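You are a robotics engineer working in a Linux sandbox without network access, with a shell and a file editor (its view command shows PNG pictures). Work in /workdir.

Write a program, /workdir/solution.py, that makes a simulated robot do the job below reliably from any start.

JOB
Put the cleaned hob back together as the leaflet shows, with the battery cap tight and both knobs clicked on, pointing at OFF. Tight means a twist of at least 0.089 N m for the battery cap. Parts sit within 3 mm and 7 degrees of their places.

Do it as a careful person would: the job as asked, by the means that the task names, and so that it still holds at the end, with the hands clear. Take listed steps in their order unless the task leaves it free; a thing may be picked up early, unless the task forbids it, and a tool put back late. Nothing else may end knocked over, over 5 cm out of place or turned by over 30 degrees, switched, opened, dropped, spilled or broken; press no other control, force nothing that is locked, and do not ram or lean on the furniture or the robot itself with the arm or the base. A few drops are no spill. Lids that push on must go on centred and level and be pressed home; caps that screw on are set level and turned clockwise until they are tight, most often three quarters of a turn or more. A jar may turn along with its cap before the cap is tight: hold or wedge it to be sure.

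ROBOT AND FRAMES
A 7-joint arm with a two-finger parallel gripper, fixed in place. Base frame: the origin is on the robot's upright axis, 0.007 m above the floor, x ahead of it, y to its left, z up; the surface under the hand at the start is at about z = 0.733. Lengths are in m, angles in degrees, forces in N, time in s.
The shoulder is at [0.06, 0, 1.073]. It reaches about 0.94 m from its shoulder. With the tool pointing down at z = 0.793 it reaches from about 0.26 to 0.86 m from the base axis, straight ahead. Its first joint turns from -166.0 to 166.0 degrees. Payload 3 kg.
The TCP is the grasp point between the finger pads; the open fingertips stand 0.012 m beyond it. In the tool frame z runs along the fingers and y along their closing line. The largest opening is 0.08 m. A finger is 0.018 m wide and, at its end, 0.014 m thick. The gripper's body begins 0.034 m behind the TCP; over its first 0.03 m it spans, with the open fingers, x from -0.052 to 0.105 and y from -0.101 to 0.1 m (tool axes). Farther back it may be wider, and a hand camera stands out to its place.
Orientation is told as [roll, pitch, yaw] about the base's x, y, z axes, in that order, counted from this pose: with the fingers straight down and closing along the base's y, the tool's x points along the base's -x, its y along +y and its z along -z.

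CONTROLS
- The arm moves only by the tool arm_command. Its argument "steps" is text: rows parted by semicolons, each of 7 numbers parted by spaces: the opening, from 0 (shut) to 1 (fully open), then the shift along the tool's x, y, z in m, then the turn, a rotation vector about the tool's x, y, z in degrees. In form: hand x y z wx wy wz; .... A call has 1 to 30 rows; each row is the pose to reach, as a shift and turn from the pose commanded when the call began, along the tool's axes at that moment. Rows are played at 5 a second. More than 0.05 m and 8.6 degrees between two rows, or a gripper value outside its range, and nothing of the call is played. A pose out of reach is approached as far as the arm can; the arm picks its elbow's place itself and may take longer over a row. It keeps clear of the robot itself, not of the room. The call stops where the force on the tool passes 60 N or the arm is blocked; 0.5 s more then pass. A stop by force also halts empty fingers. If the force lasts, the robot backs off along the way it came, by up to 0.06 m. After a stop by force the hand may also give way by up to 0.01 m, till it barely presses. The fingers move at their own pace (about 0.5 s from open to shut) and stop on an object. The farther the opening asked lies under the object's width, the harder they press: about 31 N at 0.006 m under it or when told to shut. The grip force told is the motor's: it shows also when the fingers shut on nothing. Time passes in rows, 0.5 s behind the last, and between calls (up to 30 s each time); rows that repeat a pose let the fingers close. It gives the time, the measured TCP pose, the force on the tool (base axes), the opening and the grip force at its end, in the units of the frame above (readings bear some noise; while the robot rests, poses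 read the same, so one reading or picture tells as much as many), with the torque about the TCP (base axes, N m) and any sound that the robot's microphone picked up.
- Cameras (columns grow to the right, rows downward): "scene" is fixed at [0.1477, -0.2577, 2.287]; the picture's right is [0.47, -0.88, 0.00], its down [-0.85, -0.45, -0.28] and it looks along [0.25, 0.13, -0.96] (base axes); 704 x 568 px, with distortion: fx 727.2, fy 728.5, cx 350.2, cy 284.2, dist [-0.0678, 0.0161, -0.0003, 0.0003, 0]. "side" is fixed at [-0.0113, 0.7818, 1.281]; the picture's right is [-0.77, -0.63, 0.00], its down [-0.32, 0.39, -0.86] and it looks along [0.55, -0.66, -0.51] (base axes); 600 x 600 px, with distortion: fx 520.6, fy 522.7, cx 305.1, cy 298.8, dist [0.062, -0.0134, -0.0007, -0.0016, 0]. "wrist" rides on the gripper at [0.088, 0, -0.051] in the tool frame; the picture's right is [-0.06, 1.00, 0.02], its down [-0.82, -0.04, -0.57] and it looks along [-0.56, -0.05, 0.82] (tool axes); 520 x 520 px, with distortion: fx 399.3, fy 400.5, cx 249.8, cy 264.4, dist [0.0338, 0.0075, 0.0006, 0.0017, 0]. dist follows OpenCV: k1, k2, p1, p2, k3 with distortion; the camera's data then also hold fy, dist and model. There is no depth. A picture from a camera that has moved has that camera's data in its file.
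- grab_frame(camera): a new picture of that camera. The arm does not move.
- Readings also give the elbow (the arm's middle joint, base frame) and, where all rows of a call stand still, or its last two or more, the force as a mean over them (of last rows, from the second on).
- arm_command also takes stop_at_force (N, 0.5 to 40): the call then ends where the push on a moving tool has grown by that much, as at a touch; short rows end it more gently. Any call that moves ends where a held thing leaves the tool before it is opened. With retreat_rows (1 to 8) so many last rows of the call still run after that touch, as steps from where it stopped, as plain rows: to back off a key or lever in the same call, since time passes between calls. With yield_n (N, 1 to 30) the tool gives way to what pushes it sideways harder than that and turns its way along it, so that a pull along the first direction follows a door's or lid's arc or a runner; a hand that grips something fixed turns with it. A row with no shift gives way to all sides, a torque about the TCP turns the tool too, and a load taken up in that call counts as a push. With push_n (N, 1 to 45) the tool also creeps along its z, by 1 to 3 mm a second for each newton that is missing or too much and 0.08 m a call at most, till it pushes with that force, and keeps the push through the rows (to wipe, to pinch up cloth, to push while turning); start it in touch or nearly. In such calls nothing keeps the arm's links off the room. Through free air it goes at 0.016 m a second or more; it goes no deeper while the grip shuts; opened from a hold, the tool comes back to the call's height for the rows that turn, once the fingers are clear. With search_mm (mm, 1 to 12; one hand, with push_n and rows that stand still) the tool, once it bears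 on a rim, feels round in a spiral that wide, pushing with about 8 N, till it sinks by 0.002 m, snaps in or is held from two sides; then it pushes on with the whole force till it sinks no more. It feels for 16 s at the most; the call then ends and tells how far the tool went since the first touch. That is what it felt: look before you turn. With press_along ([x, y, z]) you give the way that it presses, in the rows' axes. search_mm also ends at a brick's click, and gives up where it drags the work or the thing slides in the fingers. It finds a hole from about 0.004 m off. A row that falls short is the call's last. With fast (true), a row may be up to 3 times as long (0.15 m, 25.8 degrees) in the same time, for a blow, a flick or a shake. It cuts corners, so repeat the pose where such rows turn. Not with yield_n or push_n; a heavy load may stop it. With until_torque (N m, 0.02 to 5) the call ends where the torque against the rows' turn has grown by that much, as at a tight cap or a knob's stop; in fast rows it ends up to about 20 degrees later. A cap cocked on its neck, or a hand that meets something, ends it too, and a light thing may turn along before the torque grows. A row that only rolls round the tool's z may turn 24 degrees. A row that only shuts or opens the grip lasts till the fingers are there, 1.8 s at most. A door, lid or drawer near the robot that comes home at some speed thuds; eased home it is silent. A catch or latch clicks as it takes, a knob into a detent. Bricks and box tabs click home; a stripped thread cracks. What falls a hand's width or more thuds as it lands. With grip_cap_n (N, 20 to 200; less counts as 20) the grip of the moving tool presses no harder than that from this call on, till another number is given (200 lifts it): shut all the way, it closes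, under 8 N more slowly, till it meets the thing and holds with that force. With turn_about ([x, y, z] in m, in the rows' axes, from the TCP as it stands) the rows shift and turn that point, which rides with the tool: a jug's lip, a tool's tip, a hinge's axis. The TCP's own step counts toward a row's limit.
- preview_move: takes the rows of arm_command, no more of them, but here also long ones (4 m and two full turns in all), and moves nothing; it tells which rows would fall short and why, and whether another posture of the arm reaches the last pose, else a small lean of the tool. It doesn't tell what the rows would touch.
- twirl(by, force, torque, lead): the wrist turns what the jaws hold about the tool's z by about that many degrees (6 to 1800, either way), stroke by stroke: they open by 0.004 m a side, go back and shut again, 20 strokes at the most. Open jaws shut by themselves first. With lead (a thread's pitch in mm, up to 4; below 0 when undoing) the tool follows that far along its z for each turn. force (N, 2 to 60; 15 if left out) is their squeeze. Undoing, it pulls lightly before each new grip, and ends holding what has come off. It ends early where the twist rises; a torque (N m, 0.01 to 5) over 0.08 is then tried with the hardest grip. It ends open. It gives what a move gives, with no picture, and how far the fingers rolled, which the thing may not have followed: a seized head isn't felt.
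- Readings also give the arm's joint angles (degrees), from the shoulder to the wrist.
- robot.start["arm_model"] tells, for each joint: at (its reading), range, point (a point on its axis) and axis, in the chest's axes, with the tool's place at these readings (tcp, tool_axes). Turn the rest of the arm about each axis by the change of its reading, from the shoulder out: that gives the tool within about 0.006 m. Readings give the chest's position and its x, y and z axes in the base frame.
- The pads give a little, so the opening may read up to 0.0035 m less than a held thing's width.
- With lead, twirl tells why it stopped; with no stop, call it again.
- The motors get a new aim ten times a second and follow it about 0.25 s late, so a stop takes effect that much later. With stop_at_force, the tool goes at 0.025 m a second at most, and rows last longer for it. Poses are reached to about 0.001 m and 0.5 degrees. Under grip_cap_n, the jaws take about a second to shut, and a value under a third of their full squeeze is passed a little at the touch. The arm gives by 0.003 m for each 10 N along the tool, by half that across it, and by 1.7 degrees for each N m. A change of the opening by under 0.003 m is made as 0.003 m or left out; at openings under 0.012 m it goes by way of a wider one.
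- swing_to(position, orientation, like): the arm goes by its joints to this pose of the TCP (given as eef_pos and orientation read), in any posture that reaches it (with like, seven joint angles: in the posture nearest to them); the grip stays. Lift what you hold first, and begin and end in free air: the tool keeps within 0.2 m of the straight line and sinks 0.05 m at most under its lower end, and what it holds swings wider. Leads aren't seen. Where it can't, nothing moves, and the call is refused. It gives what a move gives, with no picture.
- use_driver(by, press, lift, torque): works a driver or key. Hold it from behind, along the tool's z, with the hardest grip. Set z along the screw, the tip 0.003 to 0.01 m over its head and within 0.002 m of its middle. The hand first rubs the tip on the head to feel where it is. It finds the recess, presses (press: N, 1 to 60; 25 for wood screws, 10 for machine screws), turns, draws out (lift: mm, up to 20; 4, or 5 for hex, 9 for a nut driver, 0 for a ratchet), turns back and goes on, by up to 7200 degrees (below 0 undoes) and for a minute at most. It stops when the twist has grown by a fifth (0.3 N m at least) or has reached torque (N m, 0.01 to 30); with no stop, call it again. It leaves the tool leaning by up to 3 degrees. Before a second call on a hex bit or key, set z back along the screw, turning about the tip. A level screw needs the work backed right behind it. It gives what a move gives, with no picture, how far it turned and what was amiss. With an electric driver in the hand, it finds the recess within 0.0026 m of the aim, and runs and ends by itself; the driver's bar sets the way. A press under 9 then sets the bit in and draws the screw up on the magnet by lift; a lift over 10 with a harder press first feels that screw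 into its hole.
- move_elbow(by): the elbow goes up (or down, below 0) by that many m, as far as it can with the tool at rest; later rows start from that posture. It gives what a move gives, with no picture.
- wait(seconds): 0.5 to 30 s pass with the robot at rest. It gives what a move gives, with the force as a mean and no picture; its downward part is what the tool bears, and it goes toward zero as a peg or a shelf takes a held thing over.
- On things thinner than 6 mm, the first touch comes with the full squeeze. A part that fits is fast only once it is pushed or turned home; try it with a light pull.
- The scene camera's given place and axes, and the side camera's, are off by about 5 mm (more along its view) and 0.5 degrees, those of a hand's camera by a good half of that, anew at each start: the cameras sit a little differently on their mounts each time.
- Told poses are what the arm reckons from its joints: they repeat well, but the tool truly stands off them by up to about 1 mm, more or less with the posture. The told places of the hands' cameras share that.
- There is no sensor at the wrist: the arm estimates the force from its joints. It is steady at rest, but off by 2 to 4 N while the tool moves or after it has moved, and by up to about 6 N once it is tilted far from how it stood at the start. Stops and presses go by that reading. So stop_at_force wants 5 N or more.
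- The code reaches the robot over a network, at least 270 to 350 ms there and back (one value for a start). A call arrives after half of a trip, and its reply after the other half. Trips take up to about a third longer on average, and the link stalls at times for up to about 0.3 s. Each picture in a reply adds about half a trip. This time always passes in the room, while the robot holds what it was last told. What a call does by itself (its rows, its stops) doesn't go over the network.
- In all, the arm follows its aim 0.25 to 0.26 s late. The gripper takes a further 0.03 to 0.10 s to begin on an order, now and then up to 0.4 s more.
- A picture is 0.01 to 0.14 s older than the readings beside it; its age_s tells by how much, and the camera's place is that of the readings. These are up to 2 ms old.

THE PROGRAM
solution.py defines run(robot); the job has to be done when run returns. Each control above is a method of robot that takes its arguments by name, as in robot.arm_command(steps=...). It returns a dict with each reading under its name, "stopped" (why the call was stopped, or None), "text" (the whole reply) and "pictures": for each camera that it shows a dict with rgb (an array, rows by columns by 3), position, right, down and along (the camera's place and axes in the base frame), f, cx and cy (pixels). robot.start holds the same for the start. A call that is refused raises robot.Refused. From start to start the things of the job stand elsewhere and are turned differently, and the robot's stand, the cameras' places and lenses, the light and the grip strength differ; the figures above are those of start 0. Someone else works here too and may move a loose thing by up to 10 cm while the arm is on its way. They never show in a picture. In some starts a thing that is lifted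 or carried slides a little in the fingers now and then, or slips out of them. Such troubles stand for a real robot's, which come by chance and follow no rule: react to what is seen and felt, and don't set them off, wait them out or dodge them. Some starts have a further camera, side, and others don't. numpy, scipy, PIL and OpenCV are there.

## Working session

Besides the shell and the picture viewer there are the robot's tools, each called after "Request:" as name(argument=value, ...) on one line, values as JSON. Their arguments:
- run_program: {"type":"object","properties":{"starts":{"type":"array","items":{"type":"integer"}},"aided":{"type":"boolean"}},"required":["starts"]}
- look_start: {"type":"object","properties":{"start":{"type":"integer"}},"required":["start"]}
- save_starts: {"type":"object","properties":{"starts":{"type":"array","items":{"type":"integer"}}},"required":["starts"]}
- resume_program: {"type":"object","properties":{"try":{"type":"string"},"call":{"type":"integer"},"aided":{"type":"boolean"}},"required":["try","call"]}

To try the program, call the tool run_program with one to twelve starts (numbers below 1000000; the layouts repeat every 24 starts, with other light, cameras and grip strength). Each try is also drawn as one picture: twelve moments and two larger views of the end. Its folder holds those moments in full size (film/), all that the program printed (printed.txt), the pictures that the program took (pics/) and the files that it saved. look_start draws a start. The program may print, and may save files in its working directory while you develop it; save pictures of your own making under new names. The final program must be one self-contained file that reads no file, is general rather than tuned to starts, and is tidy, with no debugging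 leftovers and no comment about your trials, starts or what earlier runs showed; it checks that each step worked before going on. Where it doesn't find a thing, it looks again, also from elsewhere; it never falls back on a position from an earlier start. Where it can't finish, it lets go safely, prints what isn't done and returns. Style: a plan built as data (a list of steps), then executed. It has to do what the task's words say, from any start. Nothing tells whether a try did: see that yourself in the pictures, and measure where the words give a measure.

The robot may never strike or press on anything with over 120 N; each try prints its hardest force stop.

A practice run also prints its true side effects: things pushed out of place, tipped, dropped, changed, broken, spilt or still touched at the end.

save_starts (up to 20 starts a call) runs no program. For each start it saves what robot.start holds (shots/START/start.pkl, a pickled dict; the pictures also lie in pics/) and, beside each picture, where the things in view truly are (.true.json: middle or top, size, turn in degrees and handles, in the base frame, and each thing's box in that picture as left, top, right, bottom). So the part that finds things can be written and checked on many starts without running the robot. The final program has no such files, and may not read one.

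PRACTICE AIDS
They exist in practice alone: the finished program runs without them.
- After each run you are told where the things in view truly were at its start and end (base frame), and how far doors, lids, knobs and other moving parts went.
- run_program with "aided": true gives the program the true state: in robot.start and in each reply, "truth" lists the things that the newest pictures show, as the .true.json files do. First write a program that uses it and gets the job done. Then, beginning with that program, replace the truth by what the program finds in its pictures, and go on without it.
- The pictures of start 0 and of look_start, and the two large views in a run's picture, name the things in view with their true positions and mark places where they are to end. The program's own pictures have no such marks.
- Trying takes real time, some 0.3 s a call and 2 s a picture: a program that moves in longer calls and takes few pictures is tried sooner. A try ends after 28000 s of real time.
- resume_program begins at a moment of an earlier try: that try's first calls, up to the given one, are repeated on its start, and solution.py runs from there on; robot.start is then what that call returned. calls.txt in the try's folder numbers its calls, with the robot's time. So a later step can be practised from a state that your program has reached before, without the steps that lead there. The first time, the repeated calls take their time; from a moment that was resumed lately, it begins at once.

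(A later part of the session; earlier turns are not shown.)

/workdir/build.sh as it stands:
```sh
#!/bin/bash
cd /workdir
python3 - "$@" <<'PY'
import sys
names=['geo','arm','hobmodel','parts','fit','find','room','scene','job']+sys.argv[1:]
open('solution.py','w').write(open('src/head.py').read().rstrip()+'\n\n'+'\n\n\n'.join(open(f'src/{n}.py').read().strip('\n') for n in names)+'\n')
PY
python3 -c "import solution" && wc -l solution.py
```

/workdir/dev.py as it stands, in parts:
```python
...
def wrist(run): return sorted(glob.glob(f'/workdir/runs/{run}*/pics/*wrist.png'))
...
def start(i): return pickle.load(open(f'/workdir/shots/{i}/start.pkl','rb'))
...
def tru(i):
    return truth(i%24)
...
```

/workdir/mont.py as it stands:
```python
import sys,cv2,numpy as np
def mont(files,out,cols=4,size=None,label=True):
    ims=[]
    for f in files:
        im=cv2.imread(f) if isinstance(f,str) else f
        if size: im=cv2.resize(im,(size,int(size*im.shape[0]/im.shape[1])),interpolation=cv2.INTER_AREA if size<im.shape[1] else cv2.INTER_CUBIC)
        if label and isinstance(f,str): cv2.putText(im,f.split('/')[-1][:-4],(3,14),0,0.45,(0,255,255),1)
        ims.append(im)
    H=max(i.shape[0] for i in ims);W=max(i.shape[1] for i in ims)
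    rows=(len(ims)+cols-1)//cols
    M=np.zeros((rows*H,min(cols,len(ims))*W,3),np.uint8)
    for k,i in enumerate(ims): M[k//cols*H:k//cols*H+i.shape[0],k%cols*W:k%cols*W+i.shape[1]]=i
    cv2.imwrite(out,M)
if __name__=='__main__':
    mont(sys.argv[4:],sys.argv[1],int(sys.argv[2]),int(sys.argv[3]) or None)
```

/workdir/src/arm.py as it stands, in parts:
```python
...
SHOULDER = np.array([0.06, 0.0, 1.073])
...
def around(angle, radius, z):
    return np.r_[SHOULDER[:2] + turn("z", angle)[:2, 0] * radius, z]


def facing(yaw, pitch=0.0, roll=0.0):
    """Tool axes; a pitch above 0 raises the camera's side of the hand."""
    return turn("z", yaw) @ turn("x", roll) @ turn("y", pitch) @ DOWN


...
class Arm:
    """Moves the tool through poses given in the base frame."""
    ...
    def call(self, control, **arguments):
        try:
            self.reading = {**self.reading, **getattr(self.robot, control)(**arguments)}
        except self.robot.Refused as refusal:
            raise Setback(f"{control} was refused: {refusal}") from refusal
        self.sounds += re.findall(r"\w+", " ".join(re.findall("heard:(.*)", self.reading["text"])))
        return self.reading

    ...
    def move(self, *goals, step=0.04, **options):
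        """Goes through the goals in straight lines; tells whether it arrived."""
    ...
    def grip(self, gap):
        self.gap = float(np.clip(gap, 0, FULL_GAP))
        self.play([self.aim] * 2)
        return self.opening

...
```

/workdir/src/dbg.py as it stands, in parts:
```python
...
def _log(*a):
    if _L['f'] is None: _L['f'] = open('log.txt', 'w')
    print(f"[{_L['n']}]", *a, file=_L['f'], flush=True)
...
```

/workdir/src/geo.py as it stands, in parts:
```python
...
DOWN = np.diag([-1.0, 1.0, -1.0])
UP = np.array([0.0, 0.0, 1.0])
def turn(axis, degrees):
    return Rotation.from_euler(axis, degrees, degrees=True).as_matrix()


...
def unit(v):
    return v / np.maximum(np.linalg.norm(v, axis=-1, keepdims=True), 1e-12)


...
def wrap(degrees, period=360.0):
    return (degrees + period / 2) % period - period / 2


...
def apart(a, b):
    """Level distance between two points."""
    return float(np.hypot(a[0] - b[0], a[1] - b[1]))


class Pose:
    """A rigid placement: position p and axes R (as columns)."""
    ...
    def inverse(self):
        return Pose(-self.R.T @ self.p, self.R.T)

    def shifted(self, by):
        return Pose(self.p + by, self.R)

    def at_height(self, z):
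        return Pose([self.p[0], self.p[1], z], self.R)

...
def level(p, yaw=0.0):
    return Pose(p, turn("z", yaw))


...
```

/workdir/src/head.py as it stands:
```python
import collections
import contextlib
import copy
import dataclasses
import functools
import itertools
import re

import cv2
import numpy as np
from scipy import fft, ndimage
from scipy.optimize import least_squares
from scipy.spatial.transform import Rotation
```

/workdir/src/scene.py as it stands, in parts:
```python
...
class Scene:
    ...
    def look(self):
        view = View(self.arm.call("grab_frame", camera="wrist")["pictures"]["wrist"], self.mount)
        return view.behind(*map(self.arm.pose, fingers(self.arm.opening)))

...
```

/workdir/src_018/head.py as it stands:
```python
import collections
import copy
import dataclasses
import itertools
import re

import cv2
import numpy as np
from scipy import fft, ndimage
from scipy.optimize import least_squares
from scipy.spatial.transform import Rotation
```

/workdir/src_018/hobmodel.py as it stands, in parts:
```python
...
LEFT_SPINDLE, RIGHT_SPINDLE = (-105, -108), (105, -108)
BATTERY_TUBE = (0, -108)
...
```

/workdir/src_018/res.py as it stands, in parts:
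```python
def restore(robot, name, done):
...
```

View /workdir/v/a1.png

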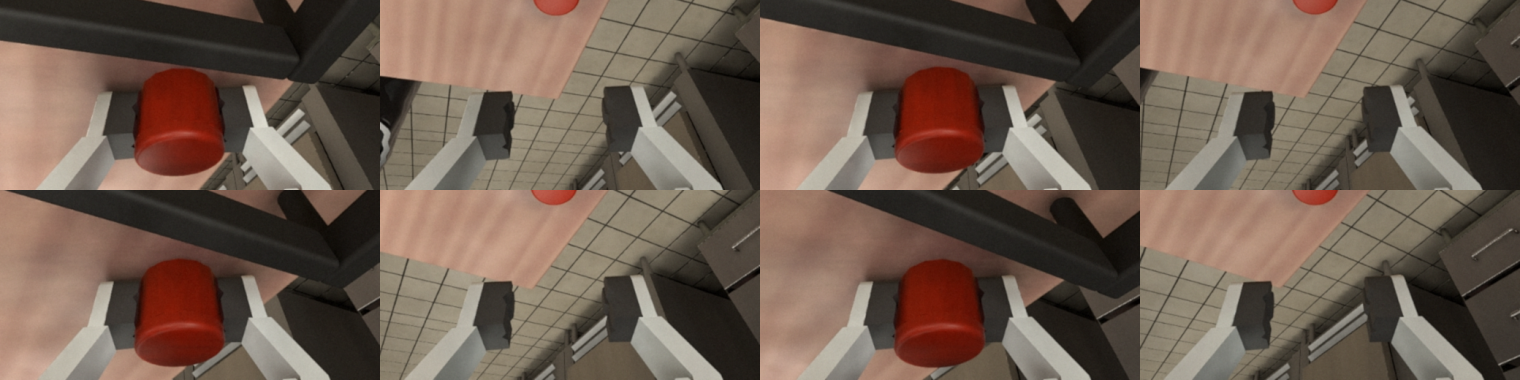

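```bash
cd /workdir && cat > src/x3.py <<'E'
def run(robot):
    f = restore(robot, '020_start131', 10); s, arm = f.scene, f.arm
    arm.gap = 0
    arm.grip(0.0361); s.look()
    arm.grip(0.045); s.look()
    arm.grip(0.06); s.look()
    arm.move(arm.aim.shifted(0.025 * UP), step=0.006); s.look()
E
./build.sh dbg res x3
cat > lastpics.py <<'E'
import glob,cv2,sys
from mont import mont
fs=sorted(glob.glob(f'runs/{sys.argv[1]}/pics/*wrist.png'),key=lambda f:int(f.split('/')[-1].split('_')[0]))[-int(sys.argv[2]):]
mont([cv2.imread(f)[int(sys.argv[3]):] for f in fs],'v/a1.png',3,520)
E
```

```text
1761 solution.py
```

Request:
resume_program(try="020_start131", call=402)

```text
start 131: the program ran to its end; ended at 874 s after 9 calls; force stops 0; side effects: the hand isn't clear of hob battery cap; picture: runs/022_start131/film.png
truly, at the start (base frame, m): demonstration hob middle [0.438, 0.101, 0.798], turned -91.0 degrees; wide-holed drip bowl middle [0.667, -0.211, 0.757], turned -108.0 degrees; large burner head middle [0.692, -0.044, 0.759], turned -41.0 degrees; large flame ring middle [0.784, -0.2, 0.756], turned -116.0 degrees; large burner cap middle [0.638, 0.139, 0.757], turned -135.0 degrees; pan support middle [0.343, 0.452, 0.779], turned -85.0 degrees; narrow-holed drip bowl middle [0.587, 0.458, 0.757], turned -95.0 degrees; small burner head middle [0.725, -0.34, 0.759], turned -169.0 degrees; small flame ring middle [0.747, 0.422, 0.756], turned 99.0 degrees; small burner cap middle [0.403, 0.592, 0.757], turned 158.0 degrees; pan support middle [0.369, -0.333, 0.779], turned -170.0 degrees; spark battery middle [0.346, -0.479, 0.775], turned 10.0 degrees; gas knob middle [0.584, -0.478, 0.763], turned -154.0 degrees; gas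 knob middle [0.895, -0.147, 0.763], turned 126.0 degrees; battery cap middle [0.259, 0.585, 0.762], turned 105.0 degrees
truly, at the end (base frame, m): demonstration hob middle [0.438, 0.1, 0.798], turned -91.0 degrees; wide-holed drip bowl middle [0.482, 0.204, 0.827], turned -48.0 degrees; large burner head middle [0.481, 0.205, 0.835], turned -91.0 degrees; large flame ring middle [0.482, 0.206, 0.846], turned -132.0 degrees; large burner cap middle [0.482, 0.206, 0.853], turned 135.0 degrees; pan support middle [0.343, 0.452, 0.779], turned -85.0 degrees; narrow-holed drip bowl middle [0.475, -0.006, 0.827], turned -147.0 degrees; small burner head middle [0.476, -0.005, 0.835], turned -91.0 degrees; small flame ring middle [0.477, -0.005, 0.846], turned 143.0 degrees; small burner cap middle [0.477, -0.005, 0.853], turned 97.0 degrees; pan support middle [0.369, -0.333, 0.779], turned -170.0 degrees; spark battery middle [0.33, 0.103, 0.815], turned 89.0 degrees; gas knob middle [0.584, -0.478, 0.763], turned -154.0 degrees; gas knob middle [0.895, -0.147, 0.763], turned 126.0 degrees; battery cap middle [0.339, 0.099, 0.839], turned 63.0 degrees
```

```bash
cd /workdir && python3 lastpics.py '022*' 5 260; cut -c1-170 runs/022*/log.txt
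```

```text
[2]    . arm_command  867.7 [0.3285, 0.1032, 0.8428] [-0.4, 0.0, 63.4] F [0.3, 0.8, -0.8] M 0.16 o 0.0292 J [62, -15, -54, 174, -41, 19, -15]
[4]    . arm_command  869.6 [0.3284, 0.1035, 0.8432] [-0.4, 0.0, 63.4] F [-0.4, 1.8, 1.3] M 0.08 o 0.0452 J [62, -15, -54, 174, -41, 19, -15]
[6]    . arm_command  871.2 [0.3286, 0.1033, 0.842] [-0.4, 0.0, 63.4] F [0.0, 0.0, 0.7] M -0.01 o 0.0602 J [62, -15, -54, 174, -41, 19, -15]
[8]    . arm_command  873.4 [0.3286, 0.1029, 0.8669] [-0.4, 0.0, 63.5] F [0.7, -1.4, -0.4] M -0.03 o 0.0602 J [59, -24, -52, 174, -44, 29, -14]
```

View /workdir/v/a1.png

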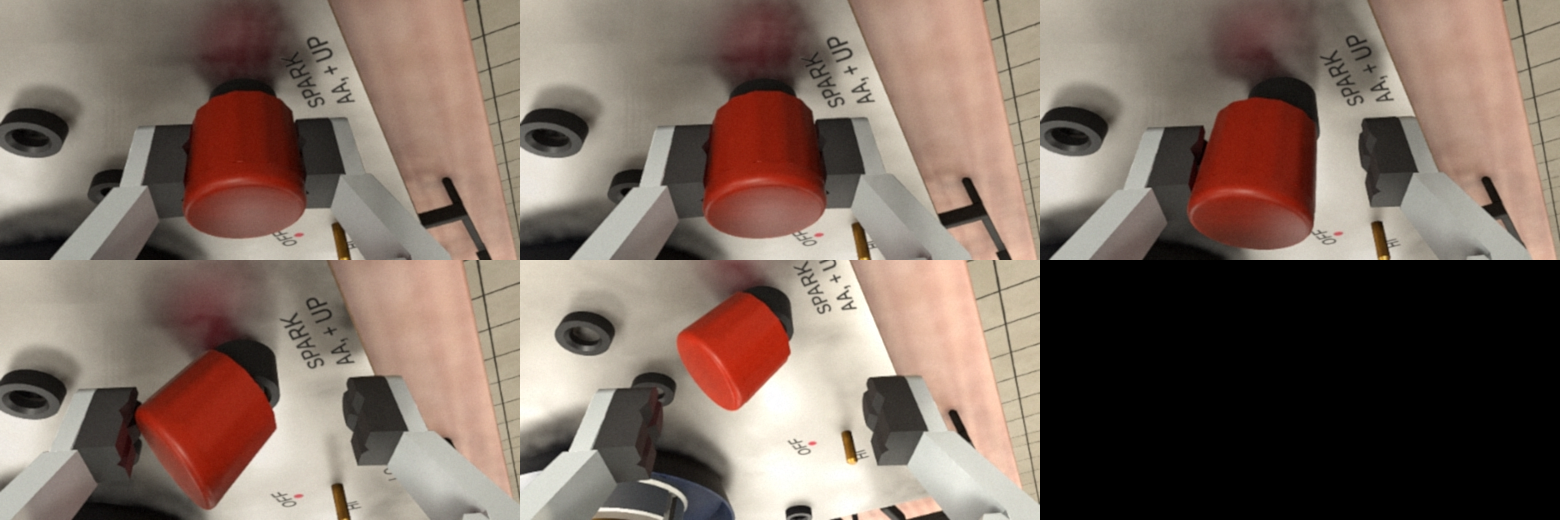

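```bash
cd /workdir && n=$(grep -n REACH runs/020_start134/log.txt | head -1 | cut -d: -f1); sed -n "$((n-22)),$((n+8))p" runs/020_start134/log.txt | grep -v 'fit ' | cut -c1-250; echo; n=$(grep -n REACH runs/020_start126/log.txt | head -1 | cut -d: -f1); sed -n "$((n-12)),$((n+22))p" runs/020_start126/log.txt | grep -v 'fit ' | cut -c1-250
```

```text
[246]    . arm_command  545.9 [0.4232, -0.4422, 0.8626] [-0.2, -0.1, -4.8] F [-0.3, 0.9, 0.1] M -0.04 o 0.0798 J [-51, 22, 0, 123, 0, 35, -46]
[248]    . arm_command  548.2 [0.4231, -0.4423, 0.8629] [-0.2, -0.1, -4.8] F [-0.2, 0.8, 0.1] M -0.04 o 0.0297 J [-51, 22, 0, 123, 0, 35, -46]
[249]    . arm_command {'stop_at_force': 9} 551.0 [0.4236, -0.4414, 0.8147] [-0.2, -0.1, -4.8] F [-0.7, -0.3, 0.5] M 0.0 o 0.0297 J [-51, 28, 0, 122, 0, 30, -46]
[251]    . arm_command  553.1 [0.4246, -0.442, 0.8018] [-0.2, -0.1, -4.8] F [-1.1, -0.2, 0.6] M 0.03 o 0.0297 J [-50, 30, 0, 122, 0, 28, -46]
[252]    . arm_command {'stop_at_force': 7} 557.0 [0.4245, -0.4417, 0.7724] [-0.2, -0.1, -4.8] F [-1.0, 0.8, 0.5] M 0.0 o 0.0297 J [-50, 34, 0, 121, 0, 25, -46]
[253]    . arm_command  558.4 [0.4245, -0.4418, 0.7724] [0.3, 0.1, -4.8] F [-1.4, 1.4, 0.4] M -0.12 o 0.0135 J [-51, 34, 0, 120, 0, 26, -46]
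[254]    . arm_command  559.9 [0.4245, -0.4416, 0.7921] [0.3, 0.1, -4.8] F [-1.5, 0.1, -1.3] M -0.07 o 0.0135 J [-51, 31, 0, 121, 0, 28, -46]
[255]    . arm_command  566.0 [0.6962, -0.1777, 0.8662] [0.2, -0.1, 28.6] F [-1.8, -0.5, 0.0] M 0.08 o 0.0135 J [-26, 35, 12, 102, -9, 45, -38]
[256]    . arm_command  571.4 [0.4399, 0.0902, 0.885] [-0.1, 0.0, 56.9] F [-0.3, -0.4, -0.9] M 0.0 o 0.0135 J [-13, -6, 27, 158, 6, 27, -48]
[257]    . arm_command  573.6 [0.3297, 0.0827, 0.8902] [0.0, 0.0, 60.5] F [-0.7, 0.1, -0.6] M -0.05 o 0.0135 J [-23, -36, 55, 174, 49, 40, -76]
[257]   ! ["row 6 (row 6: the arm would meet the robot's body; short by 0.007 m and 0.0 degrees)"] REACH
[257] SETBACK in carry the arm stopped: out of reach
[258]    . wait {'seconds': 1} 575.5 [0.3299, 0.0826, 0.8903] [0.0, 0.0, 60.5] F [-0.8, -0.1, -0.7] M -0.05 o 0.0135 J [-23, -36, 55, 174, 49, 40, -76]
[259]    . arm_command  581.6 [0.7141, -0.0915, 0.8712] [-0.1, 0.0, 36.1] F [0.1, 1.3, -0.8] M -0.01 o 0.0135 J [-147, -46, 132, 100, 41, 54, -68]
[260]    . arm_command  586.4 [0.4251, -0.4423, 0.8363] [-0.5, -0.4, -4.8] F [-1.2, -0.4, -0.3] M -0.02 o 0.0135 J [-164, -65, 107, 117, 74, 64, -88]
[261] HELD battery [-0.1 -0.6 -0.3] [0. 0. 0.]
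[262]    . arm_command  588.8 [0.4247, -0.4416, 0.8008] [-0.4, -0.3, -4.7] F [-2.0, -0.9, -0.5] M 0.08 o 0.0135 J [-164, -72, 108, 116, 81, 66, -90]
[263]    . arm_command {'stop_at_force': 7} 592.7 [0.4244, -0.4414, 0.7722] [-0.1, -0.1, -4.7] F [-1.6, 1.0, 0.6] M 0.0 o 0.0135 J [-164, -78, 108, 114, 86, 68, -91]
[264]    . arm_command  594.1 [0.4244, -0.4415, 0.7722] [0.0, 0.0, -4.7] F [-1.7, 0.2, -0.4] M -0.01 o 0.0195 J [-164, -78, 108, 114, 86, 69, -91]
[265]    . arm_command  596.0 [0.4244, -0.4414, 0.7978] [0.0, -0.1, -4.7] F [-1.2, -0.2, -2.0] M -0.04 o 0.0195 J [-163, -76, 106, 115, 84, 70, -90]
[266]    . arm_command  597.3 [0.4243, -0.4409, 0.8626] [0.0, -0.1, -4.7] F [-1.0, -0.1, 0.2] M 0.0 o 0.0195 J [-160, -73, 99, 117, 78, 75, -89]
[266] WAY battery [ 424.6 -441.6  735. ] cost 3 width 14 lean 0>0 twist 15->73 slack 226 cpu 0.6 [   0. -108.  -12.]
[267]    . arm_command  600.0 [0.4243, -0.4401, 1.1101] [-0.1, -0.1, -4.7] F [-0.9, 0.0, -3.0] M -0.13 o 0.0798 J [-158, -61, 76, 105, 58, 94, -83]
[268]    . swing_to  604.1 [0.4249, -0.4417, 1.1104] [0.2, -0.1, -35.2] F [-1.1, 0.2, -0.7] M 0.15 o 0.0798 J [-58, 3, 7, 109, 0, 68, -15]
[269]    . arm_command  607.1 [0.4239, -0.442, 0.8621] [-0.2, 0.1, -34.7] F [-1.6, 0.5, -0.3] M -0.06 o 0.0798 J [-55, 22, 4, 123, -3, 35, -14]
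[271]    . arm_command  609.2 [0.4238, -0.442, 0.8623] [-0.2, 0.1, -34.8] F [-1.6, 0.6, -0.2] M -0.06 o 0.03 J [-55, 22, 4, 123, -3, 36, -14]
[272]    . arm_command {'stop_at_force': 9} 612.0 [0.4244, -0.4414, 0.8143] [-0.2, 0.1, -34.7] F [-0.9, -0.6, 0.3] M 0.04 o 0.03 J [-56, 28, 5, 122, -5, 30, -12]
[274]    . arm_command  614.2 [0.4243, -0.4422, 0.802] [-0.2, 0.1, -34.7] F [-1.1, 1.1, 0.4] M 0.02 o 0.03 J [-56, 30, 5, 121, -6, 29, -12]sed: invalid option -- '1'
Usage: sed [OPTION]... {script-only-if-no-other-script} [input-file]...

  -n, --quiet, --silent
                 suppress automatic printing of pattern space
      --debug
                 annotate program execution
  -e script, --expression=script
                 add the script to the commands to be executed
  -f script-file, --file=script-file
                 add the contents of script-file to the commands to be executed
  --follow-symlinks
                 follow symlinks when processing in place
  -i[SUFFIX], --in-place[=SUFFIX]
                 edit files in place (makes backup if SUFFIX supplied)
  -l N, --line-length=N
                 specify the desired line-wrap length for the 'l' command
  --posix
                 disable all GNU extensions.
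  -E, -r, --regexp-extended
                 use extended regular expressions in the script
                 (for portability use POSIX -E).
  -s, --separate
                 consider files as separate rather than as a single,
                 continuous long stream.
      --sandbox
                 operate in sandbox mode (disable e/r/w commands).
  -u, --unbuffered
                 load minimal amounts of data from the input files and flush
                 the output buffers more often
  -z, --null-data
                 separate lines by NUL characters
      --help     display this help and exit
      --version  output version information and exit

If no -e, --expression, -f, or --file option is given, then the first
non-option argument is taken as the sed script to interpret.  All
remaining arguments are names of input files; if no input files are
specified, then the standard input is read.

GNU sed home page: <https://www.gnu.org/software/sed/>.
General help using GNU software: <https://www.gnu.org/gethelp/>.
```

```bash
cd /workdir && grep -h -B3 -A2 'refused' runs/020_start127/log.txt | head -20 | cut -c1-250; grep -c REACH runs/020*/log.txt; python3 - <<'E'
from dev import *
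print(start(0)['arm_model'])
for i in range(24):
    h=tru(i)[0]; 
    h=[t for t in tru(i) if 'hob' in t['name']][0]; s=h['size'][0]/440
    P=level(h['centre'],h['yaw'])
    print(i,[round(apart(P(np.r_[a,0]*s),SHOULDER),3) for a in (BATTERY_TUBE,LEFT_SPINDLE,RIGHT_SPINDLE)],end='; ')
E
```

```text
[2]    . arm_command  1.5 [0.3068, 0.4324, 1.1103] [0.1, 0.0, 0.0] F [0.4, 0.8, 1.0] M 0.02 o 0.0801 J [60, -10, 1, 124, 0, 66, 60]
[3] SETBACK in survey swing_to was refused: it found no way there; nothing moved
[4]    . arm_command  3.1 [0.3068, 0.4324, 1.1102] [0.1, 0.0, 0.0] F [0.3, 0.7, 1.1] M 0.0 o 0.0801 J [60, -10, 1, 124, 0, 66, 60]
[5]    . arm_command  5.2 [0.307, 0.4326, 1.1601] [0.1, 0.0, 0.0] F [-0.1, 0.7, 1.2] M -0.02 o 0.0801 J [59, -11, 1, 118, 0, 73, 60]
--
[784]    . swing_to  1932.4 [0.3928, 0.2497, 1.1408] [0.0, 23.8, 37.2] F [-0.5, -0.5, 1.1] M -0.21 o 0.0775 J [34, -10, 2, 117, 0, 97, -1]
[786]    . swing_to  1935.4 [0.2433, 0.3736, 1.1414] [0.0, 23.9, 63.9] F [-1.2, -1.0, 1.5] M -0.14 o 0.0775 J [62, -10, 2, 116, 0, 97, 0]
[788]    . swing_to  1938.4 [0.0538, 0.4159, 1.1412] [0.3, 24.0, 91.3] F [-0.5, -1.0, 1.9] M 0.07 o 0.0775 J [87, -10, 3, 116, 0, 97, -1]
[790] SETBACK in search_all swing_to was refused: it found no way there; nothing moved
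[791]    . arm_command  1941.2 [0.0539, 0.4159, 1.1412] [0.3, 24.0, 91.2] F [-0.6, -1.3, 1.8] M 0.07 o 0.0775 J [87, -10, 3, 116, 0, 97, -1]
[792]    . arm_command  1943.5 [0.0537, 0.4159, 1.1913] [0.3, 24.0, 91.2] F [-0.5, -0.7, 1.9] M -0.08 o 0.0775 J [86, -10, 4, 109, 1, 104, -1]
runs/020_start125/log.txt:0
runs/020_start126/log.txt:1
runs/020_start127/log.txt:0
runs/020_start128/log.txt:0
runs/020_start129/log.txt:13
runs/020_start130/log.txt:0
runs/020_start131/log.txt:1
runs/020_start132/log.txt:0
runs/020_start133/log.txt:0
runs/020_start134/log.txt:13
runs/020_start135/log.txt:0
runs/020_start136/log.txt:0
{'at': [-6.73, -18.82, -1.3, 137.23, -0.39, 61.54, -7.82], 'range': [[-164.0, 164.0], [-99.0, 99.0], [-164.0, 164.0], [6.0, 174.0], [-164.0, 164.0], [-33.0, 179.0], [-209.0, 119.0]], 'point': [[0.06, 0.0, 0.0], [0.06, 0.0, 0.0], [-0.0412, 0.012, 0.2991], [0.0361, 0.0009, 0.3257], [0.4096, -0.0505, 0.2155], [0.4096, -0.0505, 0.2155], [0.4968, -0.0622, 0.1086]], 'axis': [[0.0, 0.0, 1.0], [0.1173, 0.9931, 0.0], [-0.3203, 0.0378, 0.9466], [0.1385, 0.9903, 0.0073], [0.8715, -0.1184, -0.4759], [0.1353, 0.9908, 0.0013], [0.001, 0.0012, -1.0]], 'slides': [False, False, False, False, False, False, False], 'tcp': [0.4969, -0.0621, 0.0086], 'tool_axes': [[-1.0, -0.0008, -0.001], [-0.0008, 1.0, 0.0012], [0.001, 0.0012, -1.0]]}
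0 [0.311, 0.291, 0.359]; 1 [0.293, 0.348, 0.27]; 2 [0.492, 0.393, 0.593]; 3 [0.269, 0.307, 0.264]; 4 [0.301, 0.339, 0.292]; 5 [0.326, 0.354, 0.327]; 6 [0.256, 0.295, 0.255]; 7 [0.272, 0.299, 0.279]; 8 [0.287, 0.319, 0.29]; 9 [0.257, 0.297, 0.257]; 10 [0.304, 0.307, 0.335]; 11 [0.288, 0.342, 0.268]; 12 [0.319, 0.38, 0.28]; 13 [0.368, 0.406, 0.357]; 14 [0.253, 0.273, 0.274]; 15 [0.32, 0.321, 0.349]; 16 [0.328, 0.371, 0.314]; 17 [0.278, 0.313, 0.276]; 18 [0.298, 0.347, 0.279]; 19 [0.327, 0.354, 0.329]; 20 [0.468, 0.374, 0.565]; 21 [0.392, 0.433, 0.375]; 22 [0.278, 0.282, 0.313]; 23 [0.279, 0.277, 0.316]; 
```

```bash
cd /workdir && for s in 134 129 126 131; do echo == $s; grep -B1 REACH runs/020_start$s/log.txt | grep -v '^--' | cut -c1-230 | head -8; done; grep -E 'SETBACK' runs/020_start129/log.txt | head -5; grep -E 'SETBACK|SEARCH' runs/020_start126/log.txt | head -12|cut -c1-150
```

```text
== 134
[20]    . arm_command  33.6 [0.3433, -0.0487, 0.9397] [2.1, -10.5, -12.8] F [1.4, -0.3, -1.9] M -0.05 o 0.08 J [-68, -99, 75, 174, 85, 95, -48]
[20]   ! ['row 14 (row 14: joint 2, 4 at its end (1 is at the shoulder); short by 0.007 m and 6.0 degrees)'] REACH
[289]    . arm_command {'stop_at_force': 9} 681.8 [0.3115, -0.0342, 0.904] [-0.1, -0.2, 142.2] F [-0.3, -0.2, -0.1] M 0.06 o 0.039 J [-65, -99, 82, 174, 83, 100, -201]
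[289]   ! ['row 4 (row 4: joint 2, 4 at its end (1 is at the shoulder); short by 0.01 m and 0.0 degrees)'] REACH
[297]    . arm_command {'stop_at_force': 9} 702.6 [0.3124, -0.0347, 0.903] [0.2, -0.2, 142.2] F [-2.1, -1.0, 2.5] M 0.14 o 0.0394 J [-65, -99, 82, 174, 83, 100, -201]
[297]   ! ['row 4 (row 4: joint 2, 4 at its end (1 is at the shoulder); short by 0.01 m and 0.0 degrees)'] REACH
[305]    . arm_command {'stop_at_force': 9} 723.1 [0.3119, -0.0345, 0.9035] [0.2, -0.1, 142.6] F [-0.3, 0.0, 0.1] M -0.01 o 0.0394 J [-65, -99, 82, 174, 83, 100, -201]
[305]   ! ['row 4 (row 4: joint 2, 4 at its end (1 is at the shoulder); short by 0.01 m and 0.0 degrees)'] REACH
== 129
[20]    . arm_command  32.4 [0.3479, -0.0279, 0.9393] [1.7, -11.0, -10.4] F [2.4, -0.1, 2.3] M -0.15 o 0.08 J [-63, -98, 75, 174, 86, 94, -46]
[20]   ! ['row 14 (row 14: joint 2, 4 at its end (1 is at the shoulder); short by 0.006 m and 5.0 degrees)'] REACH
[344]    . arm_command  770.0 [0.3476, -0.0148, 0.9771] [-0.6, 10.0, 162.8] F [3.5, -2.7, 1.3] M -0.14 o 0.0798 J [-50, -76, 59, 172, 63, 72, -208]
[344]   ! ["row 15 (row 15: the arm would meet the robot's body; short by 0.002 m and 4.0 degrees)"] REACH
[394]    . arm_command  884.2 [0.3468, -0.0151, 0.9766] [-0.7, 10.0, 163.0] F [1.0, -2.4, 0.8] M 0.06 o 0.0798 J [-51, -77, 59, 173, 63, 72, -209]
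[394]   ! ["row 14 (row 14: the arm would meet the robot's body; short by 0.002 m and 3.0 degrees)"] REACH
[444]    . arm_command  999.1 [0.3472, -0.0148, 0.9765] [-0.6, 10.0, 163.2] F [-0.2, -1.3, 1.1] M 0.05 o 0.0798 J [-51, -76, 59, 172, 63, 72, -209]
[444]   ! ["row 14 (row 14: the arm would meet the robot's body; short by 0.002 m and 3.0 degrees)"] REACH
== 126
[257]    . arm_command  573.6 [0.3297, 0.0827, 0.8902] [0.0, 0.0, 60.5] F [-0.7, 0.1, -0.6] M -0.05 o 0.0135 J [-23, -36, 55, 174, 49, 40, -76]
[257]   ! ["row 6 (row 6: the arm would meet the robot's body; short by 0.007 m and 0.0 degrees)"] REACH
== 131
[274]    . arm_command  579.9 [0.3291, 0.1016, 0.9077] [0.0, 0.1, 64.4] F [-0.1, -0.7, -0.2] M 0.02 o 0.0201 J [-14, -36, 46, 173, 40, 41, -70]
[274]   ! ["row 2 (row 2: the arm would meet the robot's body; short by 0.028 m and 0.0 degrees)"] REACH
[86] SETBACK in carry the arm stopped: stopped in row 4: the held thing left the tool; the commanded pose is now the measured one
[203] SETBACK in carry the arm stopped: stopped in row 19: the held thing left the tool; the commanded pose is now the measured one
[228] SETBACK in carry the arm stopped: stopped in row 3: the held thing left the tool; the commanded pose is now the measured one
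[384] SETBACK in seat the battery cap is not in sight
[434] SETBACK in seat the battery cap is not in sight
[257] SETBACK in carry the arm stopped: out of reach
[279] SETBACK in carry the arm stopped: stopped in row 9: the held thing left the tool; the commanded pose is now the measured one
[297] SEARCH search_near battery [([716.0, 35.0, 743.0], 91)] cpu 7
[310] SEARCH search_near battery [([716.0, 35.0, 743.0], 91)] cpu 7
[310] SETBACK in carry the hand can't get at the battery
[325] SEARCH search_near battery [([716.0, 35.0, 743.0], 91)] cpu 6
[325] SETBACK in carry the hand can't get at the battery
[340] SEARCH search_near battery [([716.0, 35.0, 744.0], 91)] cpu 7
[340] SETBACK in carry the hand can't get at the battery
[355] SEARCH search_near battery [([716.0, 35.0, 744.0], 92)] cpu 7
[355] SETBACK in carry the hand can't get at the battery
[370] SEARCH search_near battery [([716.0, 35.0, 743.0], 91)] cpu 7
```

```bash
cd /workdir && ls runs/020_start134/film | head -20
```

```text
00_0s.png
01_38s.png
02_75s.png
03_98s.png
04_147s.png
05_211s.png
06_305s.png
07_426s.png
08_585s.png
09_685s.png
10_805s.png
11_920s.png
```

```bash
cd /workdir && cat > t12.py <<'E'
from dev import *
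U,F,K=.3266,.3928,np.radians(12.1)
def sols(r,z,lean=0):
    zt=turn('y',lean)@-UP   # lean>0: flange outward
    zt=np.array([-np.sin(np.radians(lean)),0,-np.cos(np.radians(lean))])
    Fp=np.array([r,0,z-1.073])-.207*zt; e1=np.array([-zt[2],0,zt[0]]); e2=np.array([0,1.,0]); out=[]
    for a in np.radians(np.arange(0,180,.5)):
        u=np.cos(a)*e1+np.sin(a)*e2; W=Fp-.088*u; d=np.linalg.norm(W)
        if d<.213: continue
        b=np.arccos((d*d+F*F-U*U)/(2*d*F))+K; w=W/d
        # j5 axis = cos(q6) zt + sin(q6) u ; dot w = cos b
        A,B=zt@w,u@w; R=np.hypot(A,B)
        if abs(np.cos(b))>R: continue
        for s in (1,-1):
            q6=np.arctan2(B,A)+s*np.arccos(np.cos(b)/R); f=np.cos(q6)*zt+np.sin(q6)*u
            n=unit(f-w*(f@w)); E=W-F*(np.cos(b-K)*w+np.sin(b-K)*n)
            q6=wrap(np.degrees(q6))
            if q6>-33: out.append((round(np.degrees(a)),round(q6),round(np.degrees(np.arccos(E[2]/U)))))
    return out
for lean in (0,3):
  print('lean',lean)
  for z in (.81,.82,.83,.84,.85,.87,.9,.93,.96,1.0):
    print(z,[min((s for s in sols(r,z,lean) if s[0]<110),key=lambda s:s[0],default=None) for r in (.24,.25,.255,.26,.27,.28,.29,.3)])
E
python3 t12.py
```

```text
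lean 0
0.81 [(93, -33, 38), (50, 81, 86), (48, 95, 101), (44, 107, 114), (36, 122, 133), (27, 133, 147), (14, 141, 159), (0, 144, 165)]
0.82 [(98, -33, 36), (53, 58, 61), (49, 91, 96), (46, 105, 112), (38, 123, 132), (30, 134, 146), (18, 142, 159), (0, 146, 168)]
0.83 [(102, -33, 34), (105, -33, 35), (50, 81, 84), (47, 103, 108), (40, 124, 131), (32, 136, 147), (21, 144, 159), (0, 149, 170)]
0.84 [(108, -33, 32), None, None, (48, 102, 106), (41, 126, 133), (33, 138, 148), (23, 146, 160), (0, 151, 172)]
0.85 [None, None, None, (49, 100, 102), (42, 128, 134), (34, 141, 150), (24, 149, 161), (5, 154, 174)]
0.87 [None, None, None, (50, 106, 107), (42, 137, 141), (34, 148, 155), (24, 155, 165), (7, 159, 176)]
0.9 [None, None, (50, 130, 129), (48, 144, 144), (40, 156, 158), (32, 162, 164), (22, 165, 169), (0, 167, 172)]
0.93 [(56, 153, 148), (49, 168, 159), (46, 170, 161), (42, 172, 162), (34, 174, 163), (24, 175, 163), (8, 176, 163), (0, 175, 163)]
0.96 [(47, 92, 82), (40, 76, 65), (36, 70, 58), (32, 64, 51), (22, 55, 38), (0, 48, 27), (0, 47, 24), (0, 46, 22)]
1.0 [(26, 72, 55), (14, 63, 44), (0, 60, 39), (0, 60, 38), (0, 58, 35), (0, 57, 32), (0, 55, 30), (0, 54, 27)]
lean 3
0.81 [(50, 82, 84), (44, 112, 117), (40, 121, 128), (36, 128, 136), (28, 138, 149), (14, 145, 161), (0, 148, 167), (0, 148, 169)]
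0.82 [(108, -33, 36), (46, 111, 115), (42, 121, 126), (38, 129, 136), (30, 140, 149), (18, 147, 161), (0, 150, 169), (0, 151, 171)]
0.83 [None, (47, 109, 112), (44, 121, 126), (40, 130, 136), (32, 141, 150), (20, 149, 161), (0, 153, 171), (0, 153, 173)]
0.84 [None, (48, 108, 110), (44, 123, 127), (40, 133, 138), (32, 144, 152), (22, 151, 163), (0, 156, 173), (0, 156, 175)]
0.85 [None, (48, 111, 112), (45, 127, 130), (42, 136, 140), (34, 147, 154), (23, 154, 164), (0, 158, 176), (0, 158, 178)]
0.87 [None, (48, 126, 126), (45, 139, 141), (42, 146, 149), (34, 155, 160), (24, 160, 168), (0, 164, 179), (0, 163, 177)]
0.9 [None, (46, 157, 155), (43, 161, 160), (39, 164, 163), (30, 168, 167), (19, 171, 169), (0, 172, 170), (0, 171, 169)]
0.93 [(48, 178, 162), (40, 179, 162), (36, 179, 162), (32, 180, 162), (22, 180, 162), (0, 180, 162), (0, 179, 161), (0, 178, 160)]
0.96 [(38, 77, 63), (30, 66, 49), (24, 61, 42), (18, 57, 36), (0, 52, 27), (0, 51, 25), (0, 50, 22), (0, 49, 20)]
1.0 [(0, 65, 41), (0, 63, 38), (0, 63, 37), (0, 62, 35), (0, 60, 32), (0, 59, 30), (0, 58, 27), (0, 57, 25)]
```

View /workdir/runs/020_start134/film/09_685s.png

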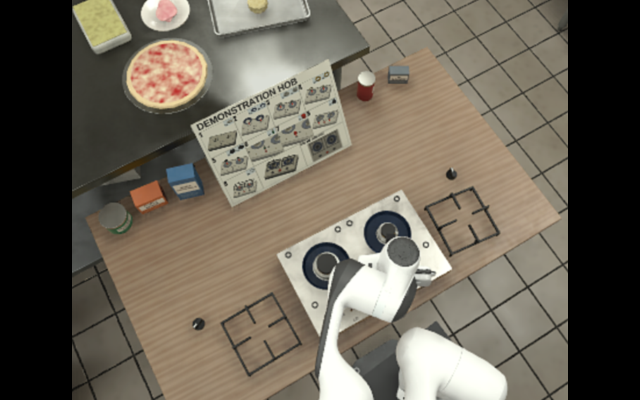

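```bash
cd /workdir && cat > src/x3.py <<'E'
def run(robot):
    arm = Arm(robot)
    arm.move(arm.aim.at_height(1.11))
    for az in (-30, -10, 10, 20, 40):
        for side in (-1, 1):
            for tw in (0, 45, 90, 140):
                goal = Pose(around(az, 0.45, 1.11), facing(az + tw))
                arm.call("swing_to", position=goal.p.tolist(), orientation=Rotation.from_matrix(goal.R @ DOWN).as_euler("xyz", degrees=True).tolist(), like=[az - 20 * side, -10, 20 * side, 125, 0, 60, float(-tw)])
                arm.aim = arm.pose
                J = arm.reading['joint angles']; out = []
                for r in (0.262, 0.27, 0.28, 0.29, 0.305):
                    rows = []
                    for p in (around(az, 0.36, 1.11), around(az, r, 1.11), around(az, r, 1.0), around(az, r, 0.95), around(az, r, 0.91), around(az, r, 0.87), around(az, r, 0.82)):
                        rows.append('1 ' + ' '.join('%.4f' % x for x in arm.aim.inverse()(p)) + ' 0 0 0')
                    t = robot.preview_move(steps=';'.join(rows))['text']
                    if az == -30 and side == -1 and tw == 0 and r < 0.275: print(t)
                    m = re.search(r'row (\d+): ([^;]*)', t)
                    out.append('ok' if not m else m[1] + ':' + ('body' if 'body' in m[2] else re.sub(r'[^0-9]', '', m[2].split('(')[0])))
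                _log('PRE', az, side, tw, round(J[2]), out)
E
./build.sh dbg res x3
```

```text
1773 solution.py
```

Request:
run_program(starts=[134])

```text
start 134: the program ran to its end; ended at 173 s after 241 calls; force stops 0; side effects: none; picture: runs/023_start134/film.png
truly, at the start (base frame, m): demonstration hob middle [0.416, -0.046, 0.794], turned -97.0 degrees; wide-holed drip bowl middle [0.601, 0.295, 0.753], turned -122.0 degrees; large burner head middle [0.798, 0.26, 0.756], turned -1.0 degrees; large flame ring middle [0.812, 0.394, 0.752], turned -18.0 degrees; large burner cap middle [0.632, -0.269, 0.754], turned 64.0 degrees; pan support middle [0.425, 0.31, 0.775], turned -4.0 degrees; narrow-holed drip bowl middle [0.712, -0.518, 0.753], turned -101.0 degrees; small burner head middle [0.665, -0.149, 0.756], turned 134.0 degrees; small flame ring middle [0.71, 0.327, 0.752], turned -130.0 degrees; small burner cap middle [0.59, -0.473, 0.754], turned 19.0 degrees; pan support middle [0.354, -0.384, 0.775], turned -11.0 degrees; spark battery middle [0.403, -0.555, 0.771], turned 9.0 degrees; gas knob middle [0.554, 0.444, 0.759], turned 23.0 degrees; gas knob middle [0.495, -0.466, 0.759], turned -113.0 degrees; battery cap middle [0.622, 0.439, 0.758], turned -167.0 degrees
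truly, at the end (base frame, m): demonstration hob middle [0.416, -0.046, 0.794], turned -97.0 degrees; wide-holed drip bowl middle [0.601, 0.295, 0.753], turned -122.0 degrees; large burner head middle [0.798, 0.26, 0.756], turned -1.0 degrees; large flame ring middle [0.812, 0.394, 0.752], turned -18.0 degrees; large burner cap middle [0.632, -0.269, 0.754], turned 64.0 degrees; pan support middle [0.425, 0.31, 0.775], turned -4.0 degrees; narrow-holed drip bowl middle [0.712, -0.518, 0.753], turned -101.0 degrees; small burner head middle [0.665, -0.149, 0.756], turned 134.0 degrees; small flame ring middle [0.71, 0.327, 0.752], turned -130.0 degrees; small burner cap middle [0.59, -0.473, 0.754], turned 19.0 degrees; pan support middle [0.354, -0.384, 0.775], turned -11.0 degrees; spark battery middle [0.403, -0.555, 0.771], turned 9.0 degrees; gas knob middle [0.554, 0.444, 0.759], turned 23.0 degrees; gas knob middle [0.495, -0.466, 0.759], turned -113.0 degrees; battery cap middle [0.622, 0.439, 0.758], turned -167.0 degrees
every row is in reach
every row is in reach
```

```bash
cd /workdir && grep PRE runs/023*/log.txt | cut -d' ' -f3-
```

```text
-30 -1 0 -14 ['ok', 'ok', 'ok', 'ok', 'ok']
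-30 -1 45 -14 ['ok', 'ok', 'ok', 'ok', 'ok']
-30 -1 90 -20 ['ok', 'ok', 'ok', 'ok', 'ok']
-30 -1 140 -20 ['ok', 'ok', 'ok', 'ok', 'ok']
-30 1 0 14 ['ok', 'ok', 'ok', 'ok', 'ok']
-30 1 45 14 ['ok', 'ok', 'ok', 'ok', 'ok']
-30 1 90 13 ['ok', 'ok', 'ok', 'ok', 'ok']
-30 1 140 14 ['ok', 'ok', 'ok', 'ok', 'ok']
-10 -1 0 -16 ['ok', 'ok', 'ok', 'ok', 'ok']
-10 -1 45 -14 ['ok', 'ok', 'ok', 'ok', 'ok']
-10 -1 90 -12 ['ok', 'ok', 'ok', 'ok', 'ok']
-10 -1 140 -14 ['ok', 'ok', 'ok', 'ok', 'ok']
-10 1 0 13 ['ok', 'ok', 'ok', 'ok', 'ok']
-10 1 45 13 ['ok', 'ok', 'ok', 'ok', 'ok']
-10 1 90 11 ['ok', 'ok', 'ok', 'ok', 'ok']
-10 1 140 11 ['ok', 'ok', 'ok', 'ok', 'ok']
10 -1 0 -16 ['5:body', '6:body', 'ok', 'ok', 'ok']
10 -1 45 -11 ['5:body', '6:body', 'ok', 'ok', 'ok']
10 -1 90 -14 ['5:body', '6:body', 'ok', 'ok', 'ok']
10 -1 140 -17 ['5:body', '6:body', 'ok', 'ok', 'ok']
10 1 0 10 ['5:body', '6:body', 'ok', 'ok', 'ok']
10 1 45 14 ['5:body', '6:body', 'ok', 'ok', 'ok']
10 1 90 10 ['5:body', '6:body', 'ok', 'ok', 'ok']
10 1 140 14 ['5:body', '6:body', 'ok', 'ok', 'ok']
20 -1 0 -10 ['5:body', '6:body', '7:body', 'ok', 'ok']
20 -1 45 -15 ['5:body', '6:body', '7:body', 'ok', 'ok']
20 -1 90 -15 ['5:body', '6:body', '7:body', 'ok', 'ok']
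20 -1 140 -18 ['5:body', '6:body', '7:body', 'ok', 'ok']
20 1 0 11 ['5:body', '6:body', '7:body', 'ok', 'ok']
20 1 45 16 ['5:body', '6:body', '7:body', 'ok', 'ok']
20 1 90 16 ['5:body', '6:body', '7:body', 'ok', 'ok']
20 1 140 16 ['5:body', '6:body', '7:body', 'ok', 'ok']
40 -1 0 -12 ['5:body', '6:body', '7:body', 'ok', 'ok']
40 -1 45 -17 ['5:body', '6:body', '7:body', 'ok', 'ok']
40 -1 90 -14 ['5:body', '6:body', '7:body', 'ok', 'ok']
40 -1 140 -13 ['5:body', '6:body', '7:body', 'ok', 'ok']
40 1 0 12 ['5:body', '6:body', '7:body', 'ok', 'ok']
40 1 45 14 ['5:body', '6:body', '7:body', 'ok', 'ok']
40 1 90 17 ['5:body', '6:body', '7:body', 'ok', 'ok']
40 1 140 13 ['5:body', '6:body', '7:body', 'ok', 'ok']
```

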